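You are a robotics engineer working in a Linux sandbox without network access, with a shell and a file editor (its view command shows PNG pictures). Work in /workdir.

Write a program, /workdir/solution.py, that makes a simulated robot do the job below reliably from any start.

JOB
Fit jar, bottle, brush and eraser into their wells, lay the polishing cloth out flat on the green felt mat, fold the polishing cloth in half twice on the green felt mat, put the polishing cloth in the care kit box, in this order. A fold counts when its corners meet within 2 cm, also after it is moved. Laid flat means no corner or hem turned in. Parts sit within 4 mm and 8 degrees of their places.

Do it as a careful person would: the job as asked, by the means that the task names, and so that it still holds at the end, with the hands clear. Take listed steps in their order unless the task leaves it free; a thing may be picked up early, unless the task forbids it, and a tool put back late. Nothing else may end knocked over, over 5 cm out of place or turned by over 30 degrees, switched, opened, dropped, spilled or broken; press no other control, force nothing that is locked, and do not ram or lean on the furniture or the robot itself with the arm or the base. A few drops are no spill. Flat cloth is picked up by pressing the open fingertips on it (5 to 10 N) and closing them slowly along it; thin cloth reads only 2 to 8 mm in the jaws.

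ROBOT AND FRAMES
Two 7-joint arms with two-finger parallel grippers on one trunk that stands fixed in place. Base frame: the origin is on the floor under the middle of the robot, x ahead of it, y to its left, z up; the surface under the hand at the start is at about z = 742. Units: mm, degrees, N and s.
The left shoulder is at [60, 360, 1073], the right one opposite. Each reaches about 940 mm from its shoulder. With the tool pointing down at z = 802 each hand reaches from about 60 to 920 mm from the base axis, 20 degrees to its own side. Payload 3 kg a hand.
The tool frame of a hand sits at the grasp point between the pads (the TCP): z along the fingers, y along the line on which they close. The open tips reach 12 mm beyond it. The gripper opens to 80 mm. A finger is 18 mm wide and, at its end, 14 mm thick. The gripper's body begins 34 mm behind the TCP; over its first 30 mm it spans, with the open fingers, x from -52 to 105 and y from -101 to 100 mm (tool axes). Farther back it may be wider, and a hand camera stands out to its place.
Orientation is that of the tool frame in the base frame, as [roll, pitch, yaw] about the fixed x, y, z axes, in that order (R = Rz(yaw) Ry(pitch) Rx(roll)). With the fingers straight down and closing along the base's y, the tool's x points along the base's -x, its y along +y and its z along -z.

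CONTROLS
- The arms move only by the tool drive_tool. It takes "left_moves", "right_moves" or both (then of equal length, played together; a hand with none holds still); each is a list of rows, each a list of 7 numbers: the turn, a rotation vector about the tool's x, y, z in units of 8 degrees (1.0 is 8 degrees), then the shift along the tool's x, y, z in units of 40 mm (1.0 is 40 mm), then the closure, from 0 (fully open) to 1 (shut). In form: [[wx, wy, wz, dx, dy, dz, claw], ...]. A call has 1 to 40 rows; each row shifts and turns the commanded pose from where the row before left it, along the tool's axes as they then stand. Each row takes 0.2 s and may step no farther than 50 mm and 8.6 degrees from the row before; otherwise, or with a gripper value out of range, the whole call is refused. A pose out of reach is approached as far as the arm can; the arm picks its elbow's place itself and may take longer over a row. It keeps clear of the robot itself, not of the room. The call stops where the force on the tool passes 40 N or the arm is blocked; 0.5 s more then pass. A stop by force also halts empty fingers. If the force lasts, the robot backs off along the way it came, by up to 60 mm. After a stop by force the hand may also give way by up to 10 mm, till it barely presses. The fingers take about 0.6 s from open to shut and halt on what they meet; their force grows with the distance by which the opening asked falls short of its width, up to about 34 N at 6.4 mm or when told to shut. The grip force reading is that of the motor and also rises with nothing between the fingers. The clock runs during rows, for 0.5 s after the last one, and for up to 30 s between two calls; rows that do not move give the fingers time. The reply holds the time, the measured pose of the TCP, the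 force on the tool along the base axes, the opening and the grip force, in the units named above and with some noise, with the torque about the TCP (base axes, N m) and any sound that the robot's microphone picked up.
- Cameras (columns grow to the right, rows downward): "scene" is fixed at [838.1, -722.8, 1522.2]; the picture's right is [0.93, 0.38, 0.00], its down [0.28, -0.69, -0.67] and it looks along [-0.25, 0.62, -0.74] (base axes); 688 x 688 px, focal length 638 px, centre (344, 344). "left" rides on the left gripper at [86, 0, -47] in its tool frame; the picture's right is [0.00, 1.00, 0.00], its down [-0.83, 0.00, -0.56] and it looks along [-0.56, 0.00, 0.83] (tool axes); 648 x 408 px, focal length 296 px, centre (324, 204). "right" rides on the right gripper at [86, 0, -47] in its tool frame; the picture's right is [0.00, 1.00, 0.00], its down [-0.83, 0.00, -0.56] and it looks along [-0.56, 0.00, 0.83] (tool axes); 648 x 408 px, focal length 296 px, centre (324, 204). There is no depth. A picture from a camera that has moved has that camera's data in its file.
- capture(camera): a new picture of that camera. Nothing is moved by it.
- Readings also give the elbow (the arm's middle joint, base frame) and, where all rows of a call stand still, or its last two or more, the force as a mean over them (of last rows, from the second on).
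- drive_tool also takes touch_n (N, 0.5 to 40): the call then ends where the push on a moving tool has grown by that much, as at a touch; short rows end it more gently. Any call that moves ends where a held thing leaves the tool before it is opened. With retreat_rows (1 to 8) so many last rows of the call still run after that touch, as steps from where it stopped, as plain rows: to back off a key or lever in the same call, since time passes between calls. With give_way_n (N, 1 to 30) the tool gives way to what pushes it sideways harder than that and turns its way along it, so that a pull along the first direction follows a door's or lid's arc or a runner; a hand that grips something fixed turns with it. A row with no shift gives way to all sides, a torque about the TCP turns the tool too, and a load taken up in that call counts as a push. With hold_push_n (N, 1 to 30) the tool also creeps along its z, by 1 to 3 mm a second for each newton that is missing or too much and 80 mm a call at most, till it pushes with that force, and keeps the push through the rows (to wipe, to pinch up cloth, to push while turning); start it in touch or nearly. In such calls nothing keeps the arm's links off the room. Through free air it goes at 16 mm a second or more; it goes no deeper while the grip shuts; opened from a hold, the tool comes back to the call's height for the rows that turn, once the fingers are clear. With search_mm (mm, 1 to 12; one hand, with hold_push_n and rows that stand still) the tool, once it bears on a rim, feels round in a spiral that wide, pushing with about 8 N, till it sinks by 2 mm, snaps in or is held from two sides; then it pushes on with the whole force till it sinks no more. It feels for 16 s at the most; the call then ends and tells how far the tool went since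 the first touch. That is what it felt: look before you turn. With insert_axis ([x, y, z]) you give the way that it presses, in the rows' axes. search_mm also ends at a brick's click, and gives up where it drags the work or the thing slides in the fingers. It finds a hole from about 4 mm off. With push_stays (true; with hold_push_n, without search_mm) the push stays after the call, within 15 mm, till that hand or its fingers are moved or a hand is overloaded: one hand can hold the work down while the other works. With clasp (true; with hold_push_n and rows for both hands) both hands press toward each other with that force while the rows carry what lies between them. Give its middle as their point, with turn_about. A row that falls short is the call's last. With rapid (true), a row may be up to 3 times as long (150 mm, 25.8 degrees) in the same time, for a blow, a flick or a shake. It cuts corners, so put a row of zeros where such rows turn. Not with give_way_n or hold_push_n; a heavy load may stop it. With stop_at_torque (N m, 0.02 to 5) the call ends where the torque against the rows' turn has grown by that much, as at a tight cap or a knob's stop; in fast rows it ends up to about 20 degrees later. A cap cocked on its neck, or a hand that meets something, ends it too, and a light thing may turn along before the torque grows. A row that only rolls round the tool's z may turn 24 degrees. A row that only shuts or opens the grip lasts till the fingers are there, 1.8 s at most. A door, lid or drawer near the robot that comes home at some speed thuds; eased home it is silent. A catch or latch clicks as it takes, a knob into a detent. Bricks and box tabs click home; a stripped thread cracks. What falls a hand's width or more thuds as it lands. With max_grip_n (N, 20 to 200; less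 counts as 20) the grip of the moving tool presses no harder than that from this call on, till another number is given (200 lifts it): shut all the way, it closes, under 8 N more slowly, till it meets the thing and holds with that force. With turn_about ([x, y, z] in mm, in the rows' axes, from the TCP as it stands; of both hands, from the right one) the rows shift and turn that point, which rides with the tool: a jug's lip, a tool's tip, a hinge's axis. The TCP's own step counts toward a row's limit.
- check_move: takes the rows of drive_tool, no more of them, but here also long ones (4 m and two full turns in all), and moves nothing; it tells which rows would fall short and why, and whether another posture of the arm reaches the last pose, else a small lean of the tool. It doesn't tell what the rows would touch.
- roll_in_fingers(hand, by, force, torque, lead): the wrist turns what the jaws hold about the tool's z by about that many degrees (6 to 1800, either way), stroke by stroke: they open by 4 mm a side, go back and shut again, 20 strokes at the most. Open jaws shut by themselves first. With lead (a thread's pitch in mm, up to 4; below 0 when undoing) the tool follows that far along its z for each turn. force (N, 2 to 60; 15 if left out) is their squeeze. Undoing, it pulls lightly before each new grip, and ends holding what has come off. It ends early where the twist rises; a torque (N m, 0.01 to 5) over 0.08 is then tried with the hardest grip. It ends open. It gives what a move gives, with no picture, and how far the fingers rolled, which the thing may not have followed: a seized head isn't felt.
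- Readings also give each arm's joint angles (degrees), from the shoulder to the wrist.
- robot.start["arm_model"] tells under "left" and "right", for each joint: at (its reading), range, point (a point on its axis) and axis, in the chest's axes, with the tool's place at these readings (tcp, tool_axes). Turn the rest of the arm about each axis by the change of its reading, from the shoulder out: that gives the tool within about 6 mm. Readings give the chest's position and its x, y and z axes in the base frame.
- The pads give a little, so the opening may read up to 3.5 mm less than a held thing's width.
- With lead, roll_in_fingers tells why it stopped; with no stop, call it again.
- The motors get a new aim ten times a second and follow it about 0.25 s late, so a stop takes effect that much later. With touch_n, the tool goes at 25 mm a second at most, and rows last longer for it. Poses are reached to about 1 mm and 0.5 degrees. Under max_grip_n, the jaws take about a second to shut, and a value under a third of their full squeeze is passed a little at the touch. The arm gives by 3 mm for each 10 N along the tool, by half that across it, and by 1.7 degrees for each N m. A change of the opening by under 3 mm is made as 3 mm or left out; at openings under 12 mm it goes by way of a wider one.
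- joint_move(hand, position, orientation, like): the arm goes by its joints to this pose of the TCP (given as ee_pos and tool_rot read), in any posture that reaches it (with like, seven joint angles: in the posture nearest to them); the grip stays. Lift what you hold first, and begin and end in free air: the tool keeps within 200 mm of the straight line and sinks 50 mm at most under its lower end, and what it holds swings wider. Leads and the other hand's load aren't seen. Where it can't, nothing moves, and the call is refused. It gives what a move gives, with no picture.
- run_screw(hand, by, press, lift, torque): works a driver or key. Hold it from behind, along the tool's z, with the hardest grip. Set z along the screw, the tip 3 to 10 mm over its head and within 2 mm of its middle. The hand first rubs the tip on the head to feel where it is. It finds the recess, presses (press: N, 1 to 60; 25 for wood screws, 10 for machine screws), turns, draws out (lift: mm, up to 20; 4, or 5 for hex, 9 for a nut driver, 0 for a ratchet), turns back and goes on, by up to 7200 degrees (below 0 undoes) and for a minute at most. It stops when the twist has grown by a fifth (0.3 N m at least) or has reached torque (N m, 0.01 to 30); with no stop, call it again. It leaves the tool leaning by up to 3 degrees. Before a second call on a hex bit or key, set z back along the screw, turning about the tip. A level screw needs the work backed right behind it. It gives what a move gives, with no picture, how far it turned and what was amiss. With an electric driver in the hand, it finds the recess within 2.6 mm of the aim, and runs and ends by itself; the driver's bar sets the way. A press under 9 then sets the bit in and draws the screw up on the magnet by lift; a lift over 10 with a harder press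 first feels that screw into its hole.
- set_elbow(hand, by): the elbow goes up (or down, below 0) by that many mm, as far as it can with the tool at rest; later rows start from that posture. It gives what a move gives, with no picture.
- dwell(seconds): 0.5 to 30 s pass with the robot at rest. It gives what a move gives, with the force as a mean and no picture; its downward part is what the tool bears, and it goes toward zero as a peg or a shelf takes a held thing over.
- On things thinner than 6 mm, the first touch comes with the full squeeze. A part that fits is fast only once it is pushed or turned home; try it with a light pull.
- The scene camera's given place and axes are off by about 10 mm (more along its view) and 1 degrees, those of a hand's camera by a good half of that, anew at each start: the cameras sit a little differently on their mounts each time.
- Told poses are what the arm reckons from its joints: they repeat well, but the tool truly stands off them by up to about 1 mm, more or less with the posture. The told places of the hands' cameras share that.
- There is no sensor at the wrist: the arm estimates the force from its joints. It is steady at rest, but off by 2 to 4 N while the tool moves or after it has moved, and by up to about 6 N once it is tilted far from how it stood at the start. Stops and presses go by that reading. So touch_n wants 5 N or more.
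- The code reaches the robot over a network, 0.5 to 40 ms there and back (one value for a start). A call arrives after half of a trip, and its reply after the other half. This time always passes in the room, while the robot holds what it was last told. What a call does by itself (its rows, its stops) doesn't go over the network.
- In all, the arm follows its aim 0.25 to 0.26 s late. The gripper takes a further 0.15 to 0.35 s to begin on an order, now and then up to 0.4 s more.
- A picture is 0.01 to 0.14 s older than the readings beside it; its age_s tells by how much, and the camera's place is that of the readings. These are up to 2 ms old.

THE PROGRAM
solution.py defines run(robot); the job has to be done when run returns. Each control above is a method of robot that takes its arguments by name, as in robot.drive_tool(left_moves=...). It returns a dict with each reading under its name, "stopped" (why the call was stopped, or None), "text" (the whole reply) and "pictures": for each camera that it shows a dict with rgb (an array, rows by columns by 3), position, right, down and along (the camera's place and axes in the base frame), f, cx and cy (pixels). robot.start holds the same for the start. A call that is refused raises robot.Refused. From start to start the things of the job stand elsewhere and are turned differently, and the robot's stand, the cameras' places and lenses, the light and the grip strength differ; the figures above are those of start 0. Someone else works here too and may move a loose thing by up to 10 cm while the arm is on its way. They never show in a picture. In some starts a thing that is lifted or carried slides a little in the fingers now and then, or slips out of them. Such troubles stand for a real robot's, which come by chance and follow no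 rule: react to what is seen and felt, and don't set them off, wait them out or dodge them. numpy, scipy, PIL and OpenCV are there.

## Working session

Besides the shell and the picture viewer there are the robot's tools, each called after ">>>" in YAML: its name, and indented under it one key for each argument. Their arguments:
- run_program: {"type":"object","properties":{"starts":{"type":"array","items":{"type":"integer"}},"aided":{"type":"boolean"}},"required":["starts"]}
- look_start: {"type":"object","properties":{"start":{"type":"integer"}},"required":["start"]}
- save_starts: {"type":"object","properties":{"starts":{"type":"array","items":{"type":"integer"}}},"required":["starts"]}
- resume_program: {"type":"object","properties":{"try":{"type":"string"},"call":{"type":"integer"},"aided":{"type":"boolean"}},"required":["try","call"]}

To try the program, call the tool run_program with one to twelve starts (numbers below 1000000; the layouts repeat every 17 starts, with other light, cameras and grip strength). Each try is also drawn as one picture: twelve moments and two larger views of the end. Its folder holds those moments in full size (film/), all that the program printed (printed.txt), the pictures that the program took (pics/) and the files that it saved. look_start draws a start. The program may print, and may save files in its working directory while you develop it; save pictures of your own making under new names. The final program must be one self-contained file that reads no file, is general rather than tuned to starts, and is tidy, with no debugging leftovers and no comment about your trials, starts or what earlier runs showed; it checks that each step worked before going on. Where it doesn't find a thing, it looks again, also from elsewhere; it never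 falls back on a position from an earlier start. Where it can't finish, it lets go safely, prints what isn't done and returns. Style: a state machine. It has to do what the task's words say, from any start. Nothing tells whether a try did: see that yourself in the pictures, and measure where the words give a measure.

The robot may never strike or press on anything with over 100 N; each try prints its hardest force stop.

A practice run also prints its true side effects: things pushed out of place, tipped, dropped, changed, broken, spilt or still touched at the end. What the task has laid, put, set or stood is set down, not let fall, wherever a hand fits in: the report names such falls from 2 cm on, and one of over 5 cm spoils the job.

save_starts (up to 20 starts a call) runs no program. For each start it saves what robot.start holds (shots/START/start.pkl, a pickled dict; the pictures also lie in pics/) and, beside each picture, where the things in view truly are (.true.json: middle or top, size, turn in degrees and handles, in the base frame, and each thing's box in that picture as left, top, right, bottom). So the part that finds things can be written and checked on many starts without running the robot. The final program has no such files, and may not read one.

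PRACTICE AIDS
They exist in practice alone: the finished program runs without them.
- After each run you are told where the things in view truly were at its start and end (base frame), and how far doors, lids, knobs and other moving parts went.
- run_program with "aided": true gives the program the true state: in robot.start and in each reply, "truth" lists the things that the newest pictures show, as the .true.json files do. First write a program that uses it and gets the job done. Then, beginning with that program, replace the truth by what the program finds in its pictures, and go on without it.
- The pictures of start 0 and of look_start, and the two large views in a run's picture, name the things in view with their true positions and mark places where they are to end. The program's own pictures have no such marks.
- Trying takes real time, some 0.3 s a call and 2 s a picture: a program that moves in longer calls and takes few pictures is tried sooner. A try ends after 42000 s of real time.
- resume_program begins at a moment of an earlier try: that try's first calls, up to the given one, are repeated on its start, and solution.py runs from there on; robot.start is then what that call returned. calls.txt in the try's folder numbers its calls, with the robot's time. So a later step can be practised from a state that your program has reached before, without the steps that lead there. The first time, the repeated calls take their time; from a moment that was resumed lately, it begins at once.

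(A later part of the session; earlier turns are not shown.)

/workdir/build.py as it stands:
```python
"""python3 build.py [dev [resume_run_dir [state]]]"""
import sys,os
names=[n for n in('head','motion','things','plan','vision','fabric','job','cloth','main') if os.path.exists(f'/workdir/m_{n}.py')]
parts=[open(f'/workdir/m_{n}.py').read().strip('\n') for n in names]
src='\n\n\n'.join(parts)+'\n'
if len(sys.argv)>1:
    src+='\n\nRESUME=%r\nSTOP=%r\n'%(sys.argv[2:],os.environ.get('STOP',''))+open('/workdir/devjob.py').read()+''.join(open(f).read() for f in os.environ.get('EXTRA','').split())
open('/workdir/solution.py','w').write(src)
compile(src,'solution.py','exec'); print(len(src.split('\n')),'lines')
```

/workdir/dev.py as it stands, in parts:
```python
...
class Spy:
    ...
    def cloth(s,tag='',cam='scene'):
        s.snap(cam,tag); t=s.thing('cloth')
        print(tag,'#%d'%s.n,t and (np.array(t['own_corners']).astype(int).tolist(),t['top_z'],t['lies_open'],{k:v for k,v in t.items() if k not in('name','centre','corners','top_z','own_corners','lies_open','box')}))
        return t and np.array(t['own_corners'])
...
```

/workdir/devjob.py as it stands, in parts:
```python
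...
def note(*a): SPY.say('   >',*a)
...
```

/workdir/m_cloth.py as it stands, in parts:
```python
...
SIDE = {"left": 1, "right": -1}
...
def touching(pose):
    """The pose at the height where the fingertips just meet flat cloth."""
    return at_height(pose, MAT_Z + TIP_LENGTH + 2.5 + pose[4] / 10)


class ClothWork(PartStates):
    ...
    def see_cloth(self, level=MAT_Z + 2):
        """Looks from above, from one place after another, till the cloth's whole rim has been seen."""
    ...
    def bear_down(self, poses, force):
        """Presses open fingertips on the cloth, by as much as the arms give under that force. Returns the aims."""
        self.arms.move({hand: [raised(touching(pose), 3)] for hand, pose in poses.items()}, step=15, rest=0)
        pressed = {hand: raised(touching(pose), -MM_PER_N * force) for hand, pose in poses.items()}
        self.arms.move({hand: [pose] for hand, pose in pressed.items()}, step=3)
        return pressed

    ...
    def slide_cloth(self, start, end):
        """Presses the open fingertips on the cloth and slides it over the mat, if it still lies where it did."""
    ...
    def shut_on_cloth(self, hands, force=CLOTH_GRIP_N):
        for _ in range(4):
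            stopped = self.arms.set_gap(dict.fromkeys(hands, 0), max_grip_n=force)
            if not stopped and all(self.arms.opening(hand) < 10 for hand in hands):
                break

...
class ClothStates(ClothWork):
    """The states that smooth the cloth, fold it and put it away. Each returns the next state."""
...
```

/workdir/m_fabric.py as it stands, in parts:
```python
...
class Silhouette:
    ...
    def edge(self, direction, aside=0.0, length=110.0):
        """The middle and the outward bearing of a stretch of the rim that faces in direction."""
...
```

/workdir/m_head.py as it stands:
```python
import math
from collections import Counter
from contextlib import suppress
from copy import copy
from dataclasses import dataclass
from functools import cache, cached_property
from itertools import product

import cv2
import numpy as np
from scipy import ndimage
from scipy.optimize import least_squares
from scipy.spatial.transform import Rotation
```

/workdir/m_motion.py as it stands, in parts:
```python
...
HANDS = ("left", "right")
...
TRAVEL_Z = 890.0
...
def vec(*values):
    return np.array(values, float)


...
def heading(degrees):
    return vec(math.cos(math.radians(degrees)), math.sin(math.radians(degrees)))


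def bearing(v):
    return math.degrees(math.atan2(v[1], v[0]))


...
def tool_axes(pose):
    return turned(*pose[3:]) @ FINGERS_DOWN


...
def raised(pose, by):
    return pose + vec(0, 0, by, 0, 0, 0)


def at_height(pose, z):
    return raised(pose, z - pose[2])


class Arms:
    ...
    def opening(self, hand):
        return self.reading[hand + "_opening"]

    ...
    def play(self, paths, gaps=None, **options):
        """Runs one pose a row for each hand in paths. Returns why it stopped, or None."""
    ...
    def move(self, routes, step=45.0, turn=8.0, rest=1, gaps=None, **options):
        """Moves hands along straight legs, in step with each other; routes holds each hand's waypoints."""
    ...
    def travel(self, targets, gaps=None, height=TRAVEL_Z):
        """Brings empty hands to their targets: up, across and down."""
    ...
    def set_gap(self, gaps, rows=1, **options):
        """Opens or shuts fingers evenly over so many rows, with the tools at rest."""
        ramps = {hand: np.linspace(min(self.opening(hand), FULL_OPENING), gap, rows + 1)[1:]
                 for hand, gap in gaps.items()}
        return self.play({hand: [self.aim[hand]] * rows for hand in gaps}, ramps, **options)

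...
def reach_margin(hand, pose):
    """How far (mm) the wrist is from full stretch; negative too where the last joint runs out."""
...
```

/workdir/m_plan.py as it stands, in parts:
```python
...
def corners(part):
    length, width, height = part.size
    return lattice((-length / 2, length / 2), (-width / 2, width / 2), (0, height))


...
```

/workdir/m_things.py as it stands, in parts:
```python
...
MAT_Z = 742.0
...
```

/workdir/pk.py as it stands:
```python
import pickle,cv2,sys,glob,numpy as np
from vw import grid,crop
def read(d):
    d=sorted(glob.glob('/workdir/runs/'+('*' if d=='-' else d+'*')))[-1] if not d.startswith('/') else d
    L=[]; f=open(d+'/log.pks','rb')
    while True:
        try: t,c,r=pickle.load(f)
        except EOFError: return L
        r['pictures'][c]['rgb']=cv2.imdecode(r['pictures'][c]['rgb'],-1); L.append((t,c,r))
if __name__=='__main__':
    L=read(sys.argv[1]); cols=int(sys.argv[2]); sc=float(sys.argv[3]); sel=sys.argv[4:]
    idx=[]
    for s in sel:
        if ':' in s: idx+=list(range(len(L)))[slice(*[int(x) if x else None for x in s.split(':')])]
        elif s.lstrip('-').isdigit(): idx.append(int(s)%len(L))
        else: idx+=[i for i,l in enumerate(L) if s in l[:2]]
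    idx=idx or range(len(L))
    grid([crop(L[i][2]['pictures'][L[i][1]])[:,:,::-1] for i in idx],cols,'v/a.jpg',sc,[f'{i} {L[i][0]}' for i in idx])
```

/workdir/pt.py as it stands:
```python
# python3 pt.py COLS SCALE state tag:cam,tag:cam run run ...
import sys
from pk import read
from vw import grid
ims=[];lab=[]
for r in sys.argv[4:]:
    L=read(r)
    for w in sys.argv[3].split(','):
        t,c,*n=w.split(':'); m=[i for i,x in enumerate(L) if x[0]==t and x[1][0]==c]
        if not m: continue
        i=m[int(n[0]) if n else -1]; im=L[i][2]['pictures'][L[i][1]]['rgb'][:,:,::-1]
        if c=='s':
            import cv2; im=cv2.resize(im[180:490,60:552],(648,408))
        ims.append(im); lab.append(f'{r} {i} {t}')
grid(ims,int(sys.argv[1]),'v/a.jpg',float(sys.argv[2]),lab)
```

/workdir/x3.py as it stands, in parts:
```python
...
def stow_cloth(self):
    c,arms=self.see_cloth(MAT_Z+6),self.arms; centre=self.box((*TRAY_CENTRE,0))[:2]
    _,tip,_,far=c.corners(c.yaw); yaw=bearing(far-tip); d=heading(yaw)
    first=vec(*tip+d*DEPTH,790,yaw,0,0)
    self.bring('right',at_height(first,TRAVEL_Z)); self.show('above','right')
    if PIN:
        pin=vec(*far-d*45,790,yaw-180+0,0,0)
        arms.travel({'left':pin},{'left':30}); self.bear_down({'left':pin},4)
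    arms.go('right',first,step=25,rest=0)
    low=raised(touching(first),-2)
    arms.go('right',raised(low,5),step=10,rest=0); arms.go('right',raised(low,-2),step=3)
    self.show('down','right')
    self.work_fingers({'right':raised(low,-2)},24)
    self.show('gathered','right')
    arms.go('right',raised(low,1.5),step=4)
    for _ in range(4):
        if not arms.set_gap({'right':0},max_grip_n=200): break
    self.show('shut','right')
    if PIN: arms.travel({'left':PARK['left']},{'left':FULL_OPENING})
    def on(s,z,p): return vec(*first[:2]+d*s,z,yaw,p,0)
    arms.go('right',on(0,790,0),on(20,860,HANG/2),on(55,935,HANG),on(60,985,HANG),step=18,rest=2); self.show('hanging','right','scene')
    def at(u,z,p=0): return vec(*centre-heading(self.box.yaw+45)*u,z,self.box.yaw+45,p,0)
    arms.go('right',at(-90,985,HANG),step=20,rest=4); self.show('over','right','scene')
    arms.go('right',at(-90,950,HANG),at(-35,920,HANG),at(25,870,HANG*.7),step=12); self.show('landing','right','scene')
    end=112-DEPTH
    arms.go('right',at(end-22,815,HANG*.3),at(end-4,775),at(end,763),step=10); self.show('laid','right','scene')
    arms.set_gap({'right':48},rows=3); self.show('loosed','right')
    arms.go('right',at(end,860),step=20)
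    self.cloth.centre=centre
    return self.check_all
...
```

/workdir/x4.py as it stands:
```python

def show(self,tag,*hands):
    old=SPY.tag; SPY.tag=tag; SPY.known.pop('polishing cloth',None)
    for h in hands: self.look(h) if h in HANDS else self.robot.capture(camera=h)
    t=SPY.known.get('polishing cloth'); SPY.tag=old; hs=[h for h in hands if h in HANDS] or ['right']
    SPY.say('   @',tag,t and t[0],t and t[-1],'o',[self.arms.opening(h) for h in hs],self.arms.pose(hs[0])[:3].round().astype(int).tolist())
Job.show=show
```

```bash
cd /workdir; cat > x6.py <<'E'

INSIDE,OUTSIDE,SCOOP_N,TILT=36,9,8,3.0
OVER=((15,795,0),(60,830,12),(115,845,28),(170,835,42),(205,820,50),(228,811,50))
def fold_twice(self):
    arms=self.arms; cloth=self.see_cloth()
    near,_,far_right,far=cloth.corners(cloth.yaw)
    point,facing=cloth.edge(cloth.yaw)
    yaw=bearing(far-near); out=heading(yaw); inward=heading(yaw-90)
    length=(point-cloth.edge(cloth.yaw+180)[0])@out
    hem={h:far+inward*i+out*((point-far)@out) for h,i in zip(HANDS,(20,124))}
    note('length',length,hem,yaw,facing)
    def at(h,gap,z=MAT_Z+45,way=0,lean=None):
        return vec(*(hem[h]-out*(INSIDE-gap/2+way)),z,yaw-90*SIDE[h],20,SIDE[h]*(-TILT if lean is None else lean))
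    gap=INSIDE+OUTSIDE
    note([reach_margin(h,touching(at(h,gap))) for h in HANDS])
    apart={h:at_height(at(h,gap,way=60),TRAVEL_Z)-vec(*heading(at(h,gap)[3])*50,0,0,0,0) for h in HANDS}
    arms.travel(apart,dict.fromkeys(HANDS,gap))
    arms.move({h:[at(h,gap)] for h in HANDS},step=30)
    pressed=self.bear_down({h:raised(at(h,gap),0) for h in HANDS},SCOOP_N)
    self.show('pressed','left','right')
    for _ in range(6):
        now=max(arms.opening(h) for h in HANDS)
        if now<19: break
        gaps=np.linspace(now,16,1+round((now-16)/5))[1:]
        if arms.play({h:[at(h,g,pressed[h][2]) for g in gaps] for h in HANDS},dict.fromkeys(HANDS,gaps),max_grip_n=200):
            arms.move({h:[at(h,arms.opening(h),pressed[h][2])] for h in HANDS},gaps={h:arms.opening(h) for h in HANDS})
    self.show('gathered','left','right')
    arms.move({h:[raised(touching(at(h,12)),0)] for h in HANDS},step=4)
    self.shut_on_cloth(HANDS)
    self.show('shut','left','right')
    for k,rows in enumerate((OVER[:3],OVER[3:])):
        arms.move({h:[at(h,0,z,way,lean) for way,z,lean in rows] for h in HANDS},step=18,rest=k)
        self.show(('up','over')[k],'left','scene')
    arms.set_gap(dict.fromkeys(HANDS,24))
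    self.show('open','left')
    away=vec(*out*-40,35,0,0,0)
    arms.move({h:[arms.aim[h]+away] for h in HANDS},step=15,rest=0)
    self.show('away','left','scene')
    arms.move({h:[vec(*arms.aim[h][:2]+SIDE[h]*vec(0,50),TRAVEL_Z,*apart[h][3:])] for h in HANDS},rest=0)
    self.show('after','left')
    self.cloth.centre=self.cloth.centre-out*70
    self.see_cloth(MAT_Z+6)
    return None
ClothStates.fold_twice=fold_twice
E
grep -n "def roll\|swings" m_motion.py; python3 - <<'E'
exec(open('/workdir/m_head.py').read()+open('/workdir/m_motion.py').read())
for x in (780,800,815,830): print(x,[round(reach_margin('left',vec(x,48,758,-90,20,r))) for r in (-3,0,5)])
p=vec(0,0,0,-90,20,-3); A=tool_axes(p); print(A[:,2],[ (A@vec(0,s*29,12)).round(1) for s in (-1,1)])
p=vec(0,0,0,-90,20,50); print(tool_axes(p)[:,2])
E
EXTRA="x4.py x6.py" python3 build.py dev 081_start126 fold_twice
```

```text
5:# along the base's y, camera on the robot's side. Pitch swings the fingertips
6:# away from the camera, roll swings them to the left.
780 [13, 22, 36]
800 [-6, 3, 17]
815 [-20, -11, 3]
830 [-34, -25, -10]
[-0.05233596 -0.34155142 -0.9384048 ] [array([-29.6,  -3.6,  -9.8]), array([ 28.3,  -4.6, -12.7])]
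[ 0.76604444 -0.21984631 -0.60402277]
1809 lines
```

```bash
cd /workdir; python3 - <<'E'
s=open('x6.py').read()
s=s.replace("arms=self.arms; cloth=self.see_cloth()\n","arms=self.arms; cloth=self.see_cloth()\n    if cloth.centre[0]>655:\n        self.slide_cloth(vec(*cloth.centre,90+cloth.yaw),vec(645,0,90)); cloth=self.see_cloth()\n")
open('x6.py','w').write(s)
E
EXTRA="x4.py x6.py" python3 build.py dev 081_start126 fold_twice
```

```text
1811 lines
```

>>> resume_program:
  try: "081_start126"
  call: 185
  aided: true

```text
start 126: the program ran to its end; ended at 315 s after 49 calls; force stops 0; side effects: none; picture: runs/087_start126/film.png
truly, at the start (base frame, mm): shoe cream jar middle [579.0, 15.0, 763.0], turned 118.0 degrees; sole wash bottle middle [666.0, -115.0, 788.0], turned -130.0 degrees; polish brush middle [592.0, -186.0, 760.0], turned 101.0 degrees; suede eraser middle [764.0, -23.0, 758.0], turned 144.0 degrees; polishing cloth middle [734.0, 223.0, 753.0], its own corners [[631.0, 314.0, 744.0], [555.0, 206.0, 743.0], [839.0, 164.0, 743.0], [907.0, 258.0, 749.0]], 39% lying open; green felt mat top [710.0, -65.0, 742.0], turned 90.0 degrees; care kit box top [616.0, -370.0, 746.0], turned -90.0 degrees; care kit box middle [655.0, -370.0, 755.0], turned -90.0 degrees; number one cube middle [580.0, 490.0, 754.0], turned -96.0 degrees; harbour style block middle [642.0, 495.0, 754.0], turned -87.0 degrees; sale header middle [780.0, 510.0, 781.0], turned -90.0 degrees; dune style block middle [580.0, 580.0, 754.0], turned -90.0 degrees; number zero cube middle [642.0, 580.0, 754.0], turned -82.0 degrees
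truly, at the end (base frame, mm): shoe cream jar middle [758.0, -305.0, 771.0], turned 118.0 degrees; sole wash bottle middle [758.0, -362.0, 796.0], turned -130.0 degrees; polish brush middle [773.0, -427.0, 768.0], turned 90.0 degrees; suede eraser middle [735.0, -428.0, 766.0], turned 90.0 degrees; polishing cloth middle [569.0, -4.0, 748.0], its own corners [[499.0, 64.0, 743.0], [503.0, 62.0, 748.0], [494.0, 67.0, 745.0], [495.0, 68.0, 744.0]], 27% lying open; green felt mat top [710.0, -65.0, 742.0], turned 90.0 degrees; care kit box top [616.0, -370.0, 746.0], turned -90.0 degrees; care kit box middle [655.0, -370.0, 755.0], turned -90.0 degrees; sale header middle [780.0, 510.0, 781.0], turned -90.0 degrees
fold_twice Not done: lay the cloth flat, fold it once, fold it a second time, put it in the box.
```

```bash
cd /workdir; grep -v "care kit" runs/087_start126/trace.txt | grep "@\|>\|max_grip\|n=2 " | cut -c1-250; python3 pt.py 3 0.75 pressed:l,gathered:l,shut:l,shut:r,up:l,up:s,over:l,over:s,open:l,away:l,away:s,after:l 087_start126 && echo ok
```

```text
   > cloth share 0.533 yaw -3.0 [669.  -2.] [[516, 78], [512, -75], [824, -91], [824, 64]] [153, 312, 155, 308, 351, 342] TRUE ([304, 5, 304, 8, 299, 309], (0.51, 762.0))
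#7 t=262.5 real 2 n=2   | r [667.2, -1.0, 802.2] [179.9, 0.1, -93.0] F[-1.0, -0.8, 1.3] o80.0 g0
#11 t=266.6 real 7 n=2   | r [643.6, 0.3, 803.3] [180.0, 0.3, -90.1] F[-0.4, -0.3, 0.2] o80.0 g0
   > cloth share 0.531 yaw 0.0 [647.   0.] [[489, 70], [495, -80], [809, -77], [798, 74]] [150, 314, 151, 309, 352, 340] TRUE ([301, 5, 303, 8, 297, 307], (0.51, 762.0))
   > length 306.36563617906944 {'left': array([799.8,  54. ]), 'right': array([801.1, -50. ])} 0.7416515137060664 3.494552811179677
   > [np.float64(9.761281066914648), np.float64(5.734425699630265)]
#18 t=277.6 real 3 n=2   | l [788.0, 55.8, 762.6] [-177.0, 19.9, 91.1] F[-0.3, 0.4, -0.8] o45.0 g0 | r [786.9, -48.7, 761.1] [176.9, 20.2, -89.0] F[0.1, -0.2, 0.4] o45.0 g0
   @ pressed [[496, 66, 743], [798, 73, 745], [793, 75, 747], [490, 71, 744]] 762.0 o [44.8, 44.2] [788, 56, 758]
#22 t=281.2 real 25 n=6 {'max_grip_n': 200} stopped in row 6 (right hand): the held thing left the tool; the commanded pose is now the measured one | l [776.1, 55.1, 760.1] [-177.8, 20.1, 90.7] F[1.1, -1.1, 0.4] o14.0 g3 | r [774.9, -49.1, 759.0] [17
#23 t=282.7 real 15 n=2   | l [772.0, 54.0, 758.9] [-177.3, 20.1, 90.5] F[0.5, 0.8, 7.7] o14.0 g7 | r [774.5, -49.2, 758.5] [177.0, 20.0, -89.4] F[0.0, 0.8, 6.7] o16.2 g0
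   @ gathered [[500, 63, 743], [772, 62, 753], [775, 66, 758], [496, 68, 744]] 765.0 o [14.0, 16.2] [772, 54, 759]
#27 t=286.2 real 27 n=1 {'max_grip_n': 20}  | l [770.1, 53.8, 759.2] [-176.9, 20.3, 90.8] F[-0.5, 0.5, 3.5] o8.5 g17 | r [771.3, -49.2, 760.7] [176.9, 20.2, -89.3] F[-0.7, 1.7, 4.2] o5.2 g18
   @ shut [[499, 64, 743], [768, 61, 755], [767, 64, 760], [495, 68, 745]] 770.0 o [8.5, 5.2] [770, 54, 759]
   @ up [[499, 64, 743], [650, 64, 839], [645, 65, 847], [495, 68, 744]] 855.0 o [2.5] [649, 52, 845]
   @ over [[499, 64, 743], [537, 63, 805], [530, 62, 811], [495, 68, 744]] 821.0 o [2.5] [536, 50, 811]
   @ open [[499, 64, 743], [533, 59, 787], [534, 65, 784], [496, 68, 744]] 798.0 o [24.5] [535, 49, 811]
   @ away [[499, 64, 743], [503, 62, 748], [494, 67, 745], [495, 68, 744]] 769.0 o [24.5] [496, 51, 846]
   @ after [[499, 64, 743], [503, 62, 748], [494, 67, 745], [495, 68, 744]] 769.0 o [24.5] [496, 100, 890]
   > cloth share 0.273 yaw 0.0 [572.  -6.] [[494, 66], [497, -85], [647, -80], [644, 78]] [151, 150, 158, 150, 211, 219] TRUE ([7, 11, 2, 6, 6, 11], (0.27, 769.0))
ok
```

View /workdir/v/a.jpg

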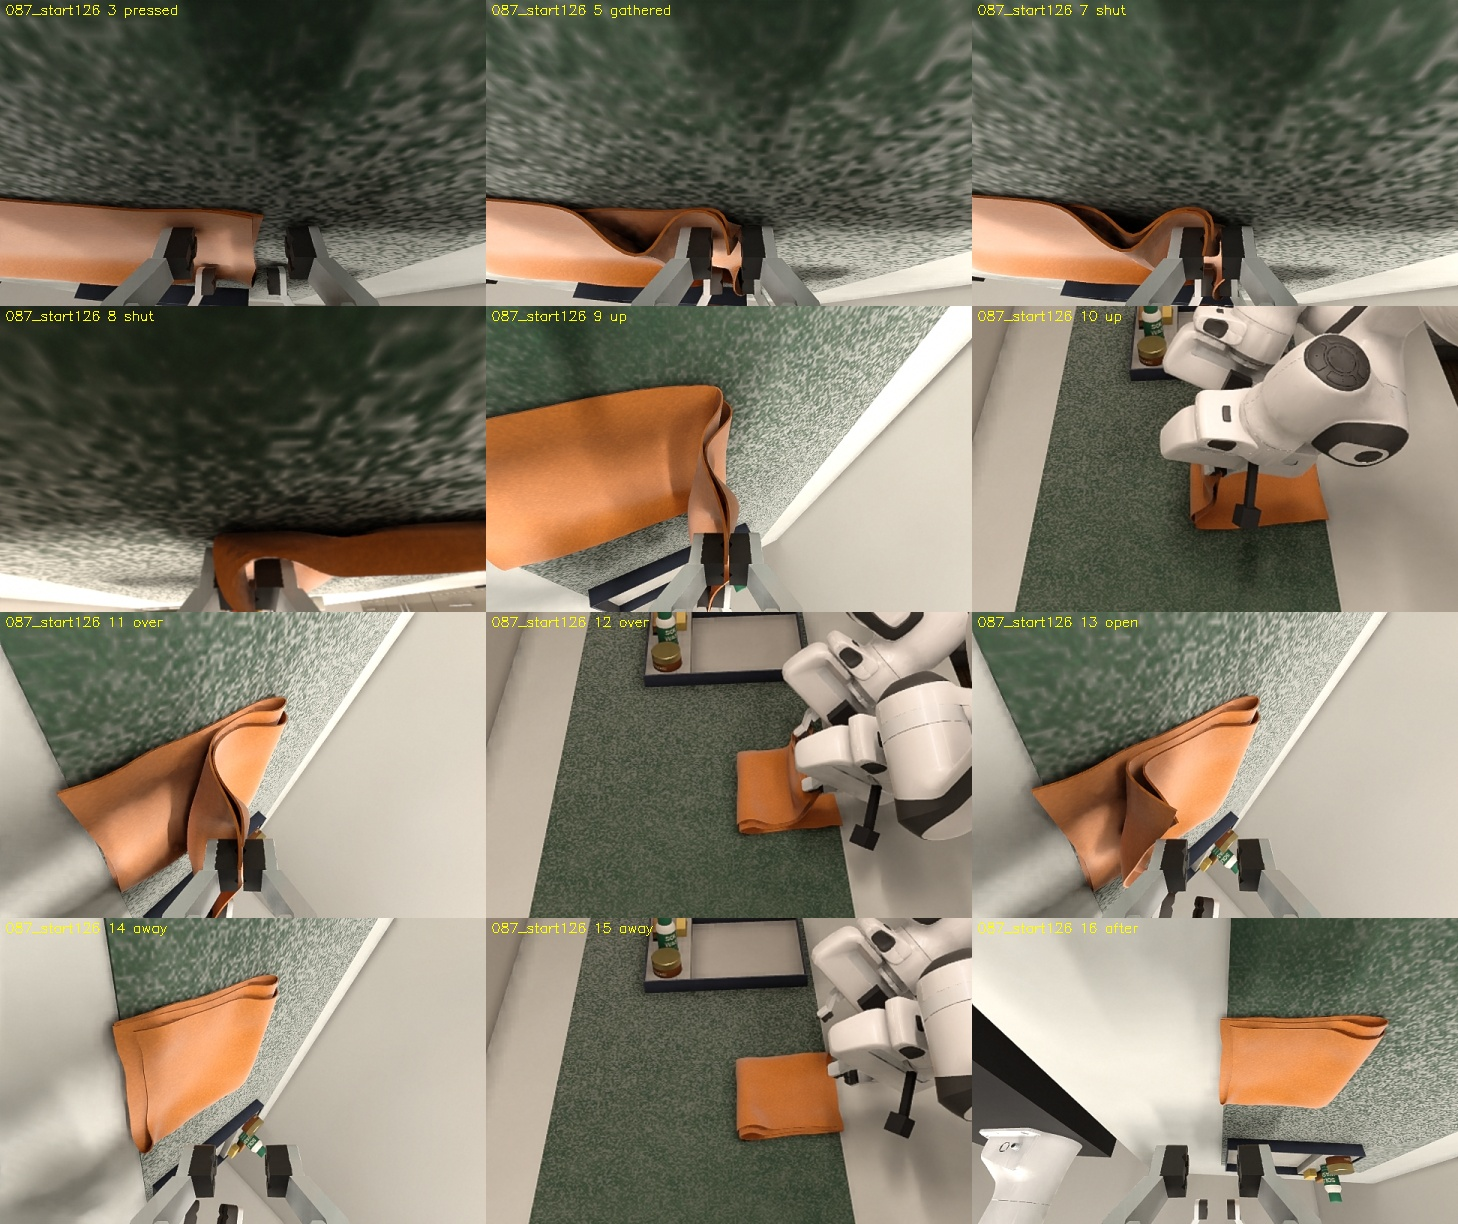

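```bash
cd /workdir; cat t17.py dry.py; sed -n 75,175p m_plan.py | grep -n -A22 "def look_pose"; grep -n "STEEP\|SLANTING" m_*.py | head; for r in 082 083 084; do python3 t17.py ${r}_start129 2>&1 | tail -8; done; cat runs/086_start13*/printed.txt
```

```text
import sys,glob,types,numpy as np
m=types.ModuleType('solution'); sys.modules['solution']=m; G=m.__dict__
exec(compile(open('/workdir/solution.py').read(),'solution.py','exec'),G)
from pk import read
for run in sys.argv[1:]:
    d=G['unpick'](open(sorted(glob.glob('/workdir/runs/%s*/snap_*.pkl'%run),key=lambda f:float(f.split('snap_')[1].split('_')[0]))[-1],'rb'),None)[1]
    job=G['Job'].__new__(G['Job']); job.__dict__.update(d)
    L=[x for x in read(run) if x[0]=='rest' and x[1]=='right'][-1]; job.arms.reading=L[2]
    job.look_at=lambda *a: job.view('right',L[2]['pictures']['right'])
    try: print(run,job.check_all(),end=' ')
    except G['GiveUp'] as e: print(run,e,end=' ')
    print([p.name for p in job.seated])
"""python3 dry.py RUN state [state...]: runs states of solution.py on a kinematic stand-in, with the cloth as the snapshot had it"""
import sys,glob,os,numpy as np,types
from scipy.spatial.transform import Rotation as R
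os.makedirs('/tmp/dry_start9',exist_ok=True); os.chdir('/tmp/dry_start9')
G={'__name__':'solution'}; m=types.ModuleType('solution'); sys.modules['solution']=m; G=m.__dict__
exec(compile(open('/workdir/solution.py').read(),'solution.py','exec'),G)
class Fake:
    class Refused(Exception): pass
    def __init__(s): s.n=0
    def drive_tool(s,**k):
        r=dict(s.start); s.n+=1; out=[]
        for h in('left','right'):
            rows=k.get(h+'_moves')
            if not rows: continue
            p=np.array(r[h+'_ee_pos']); A=R.from_euler('xyz',r[h+'_tool_rot'],degrees=True).as_matrix(); worst=999; low=999
            for row in rows:
                assert np.linalg.norm(row[:3])*8<=8.6 and np.linalg.norm(row[3:6])*40<=50,row
                p=p+A@row[3:6]*40; A=A@R.from_rotvec(np.array(row[:3])*8,degrees=True).as_matrix()
                pose=G['pose_from'](p,A,s.job.arms.aim[h][3]); worst=min(worst,G['reach_margin'](h,pose))
                low=min(low,G['clearance'](G['Frame'].of_tool(pose)(G['HAND_BODY']),s.job.obstacles()),G['Frame'].of_tool(pose)(G['HAND_BODY'])[:,2].min()-742)
            r[h+'_ee_pos']=p.tolist(); r[h+'_tool_rot']=R.from_matrix(A).as_euler('xyz',degrees=True).tolist(); r[h+'_opening']=max(4.4,80*(1-rows[-1][6]))
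            out.append('%s %s o%.0f reach %.0f body %.0f'%(h[0],pose.round().astype(int).tolist(),r[h+'_opening'],worst,low))
        r['stopped']=None; r['text']=''; s.start=r; print(s.n,len(rows or k['left_moves']),*out); return r
f=Fake()
def snap(name): return G['unpick'](open(sorted(glob.glob('/workdir/runs/%s*/snap_*_%s.pkl'%(sys.argv[1],name)))[-1],'rb'),f)[1]
for a in sys.argv[2:]:
    state,src,mv=(a+'::').split(':')[:3]; d=snap(src or state); f.start=d['arms'].reading
    if mv:
        t,x,y=map(float,mv.split(',')); c=d['cloth']; M=G['turned'](t)[:2,:2]
        c.rim=(c.rim-c.centre)@M.T+(x,y); c.points=(c.points-c.centre)@M.T+(x,y); c.centre=np.array([x,y])
    job=G['Job'].__new__(G['Job']); job.__dict__.update(d); f.job=job
    job.see_cloth=lambda *a: job.cloth; job.cloth_stayed=lambda *a: True; job.show=lambda *a: print('   ',a); job.look=lambda h: None
    print('==',state,job.cloth.centre,job.cloth.yaw)
    try: print('->',getattr(job,state)())
    except G['GiveUp'] as e: print('GiveUp',e)
67:def look_pose(hand, target, height, yaw, pitches=STEEP):
68-    """A pose at that height from which the hand's camera sees target above the fingers."""
69-    for pitch in pitches:
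70-        axes = tool_axes(vec(0, 0, 0, yaw, pitch, 0))
71-        lens, ray = axes @ (86, 0, -47), axes @ (-0.44, 0, 0.9)
72-        position = vec(*target, MAT_Z) - ray * (MAT_Z - height - lens[2]) / ray[2] - lens
73-        pose = vec(*position, yaw, pitch, 0)
74-        if reach_margin(hand, pose) > 8:
75-            break
76-    return pose
77-
78-
79-def low_route(hand, start, end, cargo, obstacles, headroom=15.0):
80-    """Poses from over start to over end that keep a load (points in the tool frame) as low as things allow."""
81-    body = np.vstack([HAND_BODY, finger_points(50), cargo])
82-    middle = (start + end) / 2
83-    best = None
84-    for detour in [(0, 0), *product((-180, -120, -60), (-120, 0, 120))]:
85-        via = middle + vec(*detour, 0, 0, 0, 0)
86-        legs = [np.linspace(a, b, 2 + int(np.linalg.norm((b - a) * (1, 1, 0, 4, 4, 4)) / 22))[:-1]
87-                for a, b in ((start, via), (via, end))]
88-        poses = np.vstack([*legs, end])
89-        margins = [reach_margin(hand, pose) for pose in poses]
m_job.py:53:    def look_at(self, target, height=1000, turn=0, pitches=STEEP):
m_job.py:198:        views = [self.look_at(hint, 910, turn, SLANTING) for turn in (-50, 20, 100)]
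m_plan.py:137:STEEP = (-20, -10, 0, 10, 20)
m_plan.py:138:SLANTING = (15, 5, -5, -20)
m_plan.py:141:def look_pose(hand, target, height, yaw, pitches=STEEP):
Traceback (most recent call last):
  File "/workdir/t17.py", line 6, in <module>
    d=G['unpick'](open(sorted(glob.glob('/workdir/runs/%s*/snap_*.pkl'%run),key=lambda f:float(f.split('snap_')[1].split('_')[0]))[-1],'rb'),None)[1]
                       ~~~~~~~~~~~~~~~~~~~~~~~~~~~~~~~~~~~~~~~~~~~~~~~~~~~~~~~~~~~~~~~~~~~~~~~~~~~~~~~~~~~~~~~~~~~~~~~~~~~~~~~~~~~^^^^
IndexError: list index out of range
083_start129 the cloth does not lie neatly in the box ['brush']
084_start129 the cloth does not lie neatly in the box ['jar', 'bottle']
Not done: fit the eraser.
Stopped: the cloth does not lie neatly in the box.
Not done: fit the eraser, put it in the box.
Not done: fit the eraser.
Not done: fit the eraser.
```

```bash
cd /workdir; cat m_vision.py
```

```text
# ---------------------------------------------------------------------------
# Pictures
# ---------------------------------------------------------------------------

ORANGE, YELLOW, GREEN, PALE, DARK, FELT, GLARE = (1 << bit for bit in range(7))


class Camera:
    """What has been learnt about a hand camera: its white, and how it sits on its mount."""

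    def __init__(self):
        self.white = None
        self.mount = Frame.upright(0, 0, 0, 0)

    def balance(self, views):
        """Takes the pale table for white; its tint comes from what is not overexposed."""
        pixels = np.vstack([view.rgb[::3, ::3].reshape(-1, 3) for view in views]).astype(float)
        pale = pixels[pixels.min(axis=1) > 0.75 * pixels.max(axis=1)]
        level = np.percentile(pale.mean(axis=1), 85)
        pale = pale[pale.max(axis=1) < 250]
        tint = np.median(pale[pale.sum(axis=1) >= np.percentile(pale.sum(axis=1), 90)], axis=0)
        self.white = tint / tint.mean() * (level if level < 250 else 290)


class View:
    """One picture of a hand camera, with the tool's frame and opening at that moment."""

    def __init__(self, camera, picture, tool, opening):
        self.camera, self.tool = camera, tool
        self.screens = list(tool(finger_points(opening)).reshape(2, -1, 3))
        self.rgb = picture["rgb"]
        self.told = Frame(picture["position"], np.array([picture[k] for k in ("right", "down", "along")]).T)
        self.focal, self.centre = picture["f"], vec(picture["cx"] - 0.5, picture["cy"] - 0.5)

    @property
    def frame(self):
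        return self.told @ self.camera.mount

    def project(self, points, frame=None):
        local = (frame or self.frame).inverse()(points)
        return local[..., :2] / np.maximum(local[..., 2:], 1.0) * self.focal + self.centre

    def ground(self, pixels, z):
        """Where the rays through pixels meet the level z."""
        rays = np.insert((pixels - self.centre) / self.focal, 2, 1.0, axis=-1) @ self.frame.axes.T
        return self.frame.origin + rays * (z - self.frame.origin[2]) / np.minimum(rays[..., 2:], -0.05)

    @cached_property
    def colours(self):
        return cv2.GaussianBlur((self.rgb / self.camera.white).astype(np.float32), (0, 0), 0.7)

    @cached_property
    def classes(self):
        hue, saturation, value = cv2.split(cv2.cvtColor(cv2.GaussianBlur(self.colours, (0, 0), 1.0), cv2.COLOR_RGB2HSV))
        strong = (saturation > 0.27) & (value > 0.1)
        return (ORANGE * (strong & (hue < 36)) + YELLOW * (strong & (hue > 35) & (hue < 75))
                + GREEN * (strong & (hue > 146) & (hue < 175)) + PALE * ((saturation < 0.15) & (value > 0.5))
                + GLARE * ((value > 1.2) | (self.rgb.max(axis=2) > 250)) + DARK * (value < 0.3)
                + FELT * ((hue > 75) & (hue < 175) & (value < 0.72) & (saturation > 0.03)))

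    def behind(self, *screens):
        """The same picture, less what further convex bodies (given by their points) hide."""
        view = copy(self)
        view.screens = self.screens + list(screens)
        return view

    @property
    def clear(self):
        """The part of the picture that the fingers and other screens leave free."""
        mask = np.ones(self.rgb.shape[:2], np.uint8)
        for screen in self.screens:
            if self.frame.inverse()(screen)[:, 2].min() > 5:
                cv2.fillConvexPoly(mask, cv2.convexHull(self.project(screen).astype(np.int32)), 0)
        return cv2.erode(mask, np.ones((9, 9)), borderValue=0) > 0

    def lookup(self, image, pixels):
        column = np.clip(pixels[..., 0] + 0.5, 0, image.shape[1] - 1).astype(int)
        row = np.clip(pixels[..., 1] + 0.5, 0, image.shape[0] - 1).astype(int)
        return image[row, column]


# ---------------------------------------------------------------------------
# Finding things by their colours
# ---------------------------------------------------------------------------


@dataclass
class Probes:
    """Points in a thing's frame that should (or, around it, should not) show some colour classes."""
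    points: np.ndarray
    classes: np.ndarray
    inside: np.ndarray
    normals: np.ndarray = None

    @staticmethod
    def flat(*groups):
        return Probes(np.vstack([points for points, _, _ in groups]),
                      np.concatenate([[classes] * len(points) for points, classes, _ in groups]),
                      np.concatenate([[inside] * len(points) for points, _, inside in groups]))

    def agreement(self, views, origins, axes):
        """How well the pictures agree, from 0 to 1, with the thing standing at each of origins."""
        hits, seen, facing = np.zeros((3, 2, len(origins)))
        points = origins[:, None] + self.points @ axes.T
        for view in views:
            weights = np.ones(points.shape[:2])
            if self.normals is not None:
                frontal = np.sum(unit(view.frame.origin - points) * (self.normals @ axes.T), axis=-1)
                weights = np.where(self.inside, np.maximum(frontal - 0.15, 0), np.abs(frontal) < 0.3)
            pixels = view.project(points)
            shown = weights * view.lookup(view.clear, pixels)
            right = shown * ((view.lookup(view.classes, pixels) & self.classes > 0) == self.inside)
            for k, group in enumerate((self.inside, ~self.inside)):
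                hits[k] += right[:, group].sum(axis=1)
                seen[k] += shown[:, group].sum(axis=1)
                facing[k] += weights[:, group].sum(axis=1) / len(views)
        return np.prod(hits / (np.maximum(seen, 0.6 * facing) + 1e-9), axis=0)

    def search(self, views, spots, attitudes, pivot=(0, 0, 0)):
        """The best agreement and its frame among attitudes, with the thing's point pivot on one of spots."""
        best = (0.0, None)
        for axes, first in product(attitudes, range(0, len(spots), 2000)):
            origins = spots[first:first + 2000] - axes @ pivot
            scores = self.agreement(views, origins, axes)
            if scores.max() > best[0]:
                best = (scores.max(), Frame(origins[scores.argmax()], axes))
        return best


def around(centre, reach, step):
    steps = np.arange(-reach, reach + 1e-6, step)
    return lattice(centre[0] + steps, centre[1] + steps, (centre[2],))


def rectangle(centre, size, z, spacing, margin=0.0):
    """Points along a rectangle's sides, counter-clockwise, and their tangents."""
    corners = np.array([(1, -1), (1, 1), (-1, 1), (-1, -1), (1, -1)]) * np.array(size) / 2 + centre
    points, tangents = [], []
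    for start, end in zip(corners, corners[1:]):
        length = np.linalg.norm(end - start)
        for along in np.linspace(margin + spacing / 4, length - margin - spacing / 4, max(2, round(length / spacing))):
            points.append((*(start + unit(end - start) * along), z))
            tangents.append((*unit(end - start), 0))
    return np.array(points), np.array(tangents)


def circle(centre, radius, z, count):
    angles = np.arange(count) * 2 * np.pi / count
    spokes = np.c_[np.cos(angles), np.sin(angles), 0 * angles]
    return vec(*centre, z) + radius * spokes, np.cross(UP, spokes)


def find_mat(views):
    probes = Probes.flat((rectangle((0, 0), np.subtract(MAT_SIZE, 30), 0, 40)[0], FELT, True),
                         (rectangle((0, 0), np.add(MAT_SIZE, 30), 0, 40)[0], FELT, False))
    return probes.search(views, around((720, 0, MAT_Z), 300, 10), [turned(yaw) for yaw in (0, -4, 4, -8, 8)])


def find_box(views, mat):
    floor = lattice(np.linspace(-125, 50, 6), np.linspace(-85, 85, 6), (TRAY_FLOOR - MAT_Z,))
    insert = rectangle((101, 0), (66, 190), INSERT_TOP - MAT_Z, 25)[0]
    walls = rectangle((0, 0), np.add(BOX_SIZE, 2), BOX_TOP - MAT_Z - 4, 12)[0]
    probes = Probes.flat((np.vstack([floor, insert]), PALE, True), (walls, PALE, False))
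    score, box = probes.search(views, mat(around((0, -280, 0), 200, 8)), [turned(yaw) for yaw in range(-30, 31, 6)])
    if box is None:
        return score, box
    return probes.search(views, around(box.origin, 9, 1.5), [turned(box.yaw + yaw) for yaw in range(-4, 5)])


# ---------------------------------------------------------------------------
# Measuring things by their edges
# ---------------------------------------------------------------------------


@dataclass
class Model:
    """A thing to fit. outline(view, place) gives edge points and tangents in the thing's frame."""
    place: Frame
    outline: object
    freedom: tuple
    darker_inside: bool = False
    support: float = 0.0


def mat_outline(view, place):
    return rectangle((0, 0), MAT_SIZE, 0, 14, margin=6)


def box_outline(seated):
    """The rims of the empty wells, and the lines where the dark walls meet the tray's pale floor."""
    level = INSERT_TOP - MAT_Z
    rims = [circle(part.well, (part.size[0] + WELL_PLAY) / 2, level, 36) if part.round else
            rectangle(part.well, np.add(part.size[1::-1], WELL_PLAY), level, 4, margin=2)
            for part in PARTS if part not in seated]
    walls, tangents = rectangle((0, 0), BOX_INSIDE, 0, 14, margin=20)
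    walls, tangents = walls[walls[:, 0] < 35], tangents[walls[:, 0] < 35]

    def outline(view, place):
        from_inside = np.sum((place.inverse()(view.frame.origin) - walls) * np.cross(UP, tangents), axis=1) > 0
        lines = walls + np.where(from_inside, TRAY_FLOOR - MAT_Z, BOX_TOP - MAT_Z)[:, None] * UP, -tangents
        return tuple(np.vstack(column) for column in zip(lines, *rims))
    return outline


def find_edges(view, model, reach):
    """Searches across a model's outline. Returns the model's points, the pixels found and their normals."""
    points, tangents = model.outline(view, model.place)
    pixels = view.project(model.place(points))
    forward = view.project(model.place(points + tangents)) - pixels
    shown = view.lookup(view.clear, pixels)
    points, pixels, forward = points[shown], pixels[shown], forward[shown]
    if not len(points):
        return points, pixels, pixels, 0
    scale = view.focal / np.linalg.norm(model.place(points) - view.frame.origin, axis=1)
    forward = unit(forward)
    outward = forward[:, ::-1] * (-1, 1)
    widest = max(3.0, reach * scale.max())
    offsets = np.arange(-widest - 2, widest + 2.01, 0.25)
    across = (pixels[:, None] + offsets[:, None] * outward[:, None]).astype(np.float32)
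    profile = sum(cv2.remap(view.colours, across + (shift * forward[:, None]).astype(np.float32), None,
                            cv2.INTER_LINEAR, borderMode=cv2.BORDER_REPLICATE) for shift in (-2, -1, 0, 1, 2)) / 5
    slope = 4 * ndimage.gaussian_filter1d(profile, 2.5, axis=1, order=1)
    grey = slope.mean(axis=2)
    tint = np.linalg.norm(slope - grey[..., None], axis=2)
    strength = grey if model.darker_inside else np.hypot(grey, 3 * tint)
    limit = np.maximum(3.0, reach * scale)[:, None]
    peaks = (strength >= ndimage.maximum_filter1d(strength, 3, axis=1)) & (np.abs(offsets) < limit)
    best = np.argmax(strength * peaks * (1 - 0.6 * (offsets / limit) ** 2), axis=1)
    good = (strength * peaks)[np.arange(len(best)), best] > 0.015
    found = pixels + offsets[best][:, None] * outward
    return points[good], found[good], outward[good], len(points)


def fit(models, views, reaches, cameras=()):
    """Moves models, and the mounts of cameras, till their outlines lie on the edges in views."""
    anchors = [model.place for model in models] + [Frame.upright(0, 0, 0, 0)] * len(cameras)
    freedom = np.array([model.freedom for model in models] + [(6, 6, 6, 0.7, 0.7, 0.7)] * len(cameras), float)
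    free = freedom > 0

    def apply(values):
        changes = np.zeros(freedom.shape)
        changes[free] = values * freedom[free]
        frames = [anchor.nudged(change) for anchor, change in zip(anchors, changes)]
        for model, frame in zip(models, frames):
            model.place = frame
        for camera, frame in zip(cameras, frames[len(models):]):
            camera.mount = frame

    def misses(model, view, points, pixels, normals, count):
        return np.sum((view.project(model.place(points)) - pixels) * normals, axis=1)

    def residuals(values):
        apply(values)
        return np.concatenate([misses(*sighting) for sighting in sightings] + [0.3 * values])

    values = np.zeros(free.sum())
    for reach in reaches:
        sightings = [(model, view, *find_edges(view, model, reach)) for model in models for view in views]
        values = least_squares(residuals, values, loss="cauchy", f_scale=max(0.5, reach / 3), max_nfev=15).x
        apply(values)
    for model in models:
        own = [sighting for sighting in sightings if sighting[0] is model]
        model.support = sum(np.sum(np.abs(misses(*s)) < 1.2) for s in own) / max(20, sum(s[-1] for s in own))


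# ---------------------------------------------------------------------------
# The looks of the parts
# ---------------------------------------------------------------------------


@dataclass(frozen=True)
class Band:
    """A slice of a part in one colour: a prism with rounded corners and rounded lower and upper edges."""
    low: float
    high: float
    length: float
    width: float
    corner: float
    roundings: tuple
    colour: int

    def ring(self, z, inset=0.0, count=48):
        angles = (np.arange(count) + 0.5) * 2 * np.pi / count
        spokes = np.c_[np.cos(angles), np.sin(angles), 0 * angles]
        core = vec(self.length / 2 - self.corner, self.width / 2 - self.corner, 0)
        return np.sign(spokes) * core + spokes * (self.corner - inset) + z * UP

    @cached_property
    def vertices(self):
        under, over = self.roundings
        arc = [(1 - math.sin(angle), 1 - math.cos(angle)) for angle in np.radians((0, 30, 60, 90))]
        return np.vstack([self.ring(self.low + under * rise, under * inset) for rise, inset in arc]
                         + [self.ring(self.high - over * rise, over * inset) for rise, inset in arc])

    def side(self, z, inset=0.0):
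        """Evenly spread points round the side, and their normals."""
        points, tangents = resample(self.ring(z, inset), 8.0)
        return points, np.cross(tangents, UP)


LOOKS = {
    JAR: (Band(0, 29.6, 50.4, 50.4, 25.2, (2.2, 0), ORANGE), Band(29.6, 43, 50, 50, 25, (0, 1.4), YELLOW)),
    BOTTLE: (Band(0, 17.2, 34, 34, 17, (3.2, 0), PALE), Band(17.2, 60.3, 34.4, 34.4, 17.2, (0, 0), GREEN),
             Band(60.3, 74.4, 34.2, 34.2, 17.1, (0, 9), PALE), Band(74.4, 92, 24.4, 24.4, 12.2, (0, 1.1), GREEN)),
    BRUSH: (Band(0, 20.5, 68, 24, 2, (0, 0), DARK), Band(20.5, 36, 72.2, 28, 4.6, (0.8, 4), ORANGE)),
    ERASER: (Band(0, 32, 50.3, 18.5, 2.3, (2.3, 2.3), YELLOW),),
}


def resample(loop, spacing):
    """Evenly spaced points and tangents along a closed polygon."""
    loop = np.vstack([loop, loop[:1]])
    legs = np.diff(loop, axis=0)
    run = np.concatenate([[0], np.cumsum(np.linalg.norm(legs, axis=1))])
    stations = np.arange(spacing / 2, run[-1], spacing)
    leg = np.searchsorted(run, stations) - 1
    return loop[leg] + unit(legs[leg]) * (stations - run[leg])[:, None], unit(legs[leg])


def part_outline(part, sunk=-1.0):
    """The outlines of a part's bands, less what nearer bands hide and what is sunk in a well."""
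    def outline(view, place):
        bands, hulls, edges = LOOKS[part], [], []
        eye = place.inverse()(view.frame.origin)[2]
        for band in bands:
            pixels = view.project(place(band.vertices)).astype(np.float32)
            order = cv2.convexHull(pixels, returnPoints=False)[:, 0]
            hulls.append(pixels[order])
            edges.append(resample(band.vertices[order], 2.0))
        for k, (points, tangents) in enumerate(edges):
            nearer = hulls[k + 1:] * bool(eye > bands[k].high) + hulls[:k] * bool(eye < bands[k].low)
            bare = [all(cv2.pointPolygonTest(hull, pixel.tolist(), True) < -1 for hull in nearer)
                    for pixel in view.project(place(points))]
            bare &= points[:, 2] > sunk
            edges[k] = points[bare], tangents[bare]
        return tuple(np.vstack(column) for column in zip(*edges))
    return outline


@cache
def part_probes(part):
    bands, groups = LOOKS[part], []
    top = bands[-1]
    for band in bands:
        for z in np.linspace(band.low, band.high, 2 + math.ceil((band.high - band.low) / 12))[1:-1]:
            groups.append((*band.side(z), band.colour, True))
            groups.append((*band.side(z, -5), top.colour, False))
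    for inset in (3, top.width / 3):
        face = top.side(top.high, inset)[0]
        groups.append((face, np.tile(UP, (len(face), 1)), top.colour | GLARE * (part is JAR), True))
        face = bands[0].side(0, inset)[0]
        groups.append((face, np.tile(-UP, (len(face), 1)), bands[0].colour, True))
    for z, rise, band in ((top.high + 3.5, 1, top), (-3.5, -1, bands[0])):
        rim, normals = band.side(z, -3.5)
        groups += [(rim, unit(normals + slope * rise * UP), top.colour, False) for slope in (0.4, 1, 2.5)]
    probes = Probes.flat(*[(points, colour, inside) for points, _, colour, inside in groups])
    probes.normals = np.vstack([normals for _, normals, _, _ in groups])
    return probes


def find_part(part, views, spots):
    """Looks for a part standing on one of spots. Returns how well the pictures agree, and its place."""
    colour = LOOKS[part][-1].colour
    tops = [view.project(spots + (part.size[2] - 2) * UP) for view in views]
    likely = np.any([view.lookup(view.clear & (view.classes & colour > 0), top) for view, top in zip(views, tops)], axis=0)
    yaws = (0,) if part.round else range(0, 180, 15)
    score, place = part_probes(part).search(views, spots[likely], [turned(yaw) for yaw in yaws])
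    if place is None:
        return score, place
    yaws = (0,) if part.round else (-8, -4, 0, 4, 8)
    return part_probes(part).search(views, around(place.origin, 4, 1), [turned(place.yaw + yaw) for yaw in yaws])


def fit_part(part, views, place, shift, turn):
    """Fits a part by its edges; shift and turn give its freedom along and about its own axes."""
    model = Model(place, part_outline(part), (*shift, *(turn * vec(1, 1, not part.round))))
    fit([model], views, (5, 3, 1.5))
    return model


def find_any_way(part, views, spots):
    """Looks for a part standing, lying or leaning over one of spots. Returns its merit and its place."""
    probes = part_probes(part)
    colours = sum({band.colour for band in LOOKS[part]} - {PALE, DARK})
    votes = sum(view.lookup(view.classes & colours > 0, view.project(spots + 22 * UP)).astype(int) for view in views)
    spots = spots[votes >= min(2, len(views))]
    best = (0.0, None)
    for pitch, roll in [(pitch, 0) for pitch in (0, 30, 60, 90, 120, 180)] + [(0, 30), (0, 60), (0, 90)] * (not part.round):
        leaning = (pitch + roll) % 90 > 0
        height = np.abs(turned(0, pitch, roll)[2]) @ part.size / 2
        attitudes = [turned(yaw, pitch, roll) for yaw in range(0, 360, 24)]
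        score, place = probes.search(views, spots + height * UP, attitudes, part.middle)
        if score < 0.15:
            continue
        for step in (4, 4, 2, 2, 1):
            nudges = np.vstack([np.zeros(3), UP, -UP] + [np.eye(3)[:2], -np.eye(3)[:2]] * leaning) * 2 * step
            steps = (0, -step, step)
            score, place = probes.search(views, place(part.middle) + lattice(steps, steps, steps if leaning else (0,)),
                                         Rotation.from_rotvec(nudges, degrees=True).as_matrix() @ place.axes, part.middle)
        plumb = np.abs(place.axes[2]).round()
        model = fit_part(part, views, place, *((vec(5, 5, 5), 8) if leaning else (5 * (1 - plumb), 8 * plumb)))
        merit = 0.7 * model.support + 0.3 * score - 0.08 * leaning - 0.03 * bool(pitch + roll)
        if merit > best[0]:
            best = merit, plainest(part, model.place)
    return best


def plainest(part, place):
    """Of the frames that give a part the same look, the one that is nearest to upright and has a level y."""
    if part is ERASER and place.tilt > 90:
        place = place @ Frame((0, 0, part.size[2]), turned(0, 0, 180))
    if place.tilt < UPRIGHT:
        return Frame.upright(*place.origin, place.yaw)
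    return place @ Frame.upright(0, 0, 0, bearing(place.axes[2]) * part.round)
```

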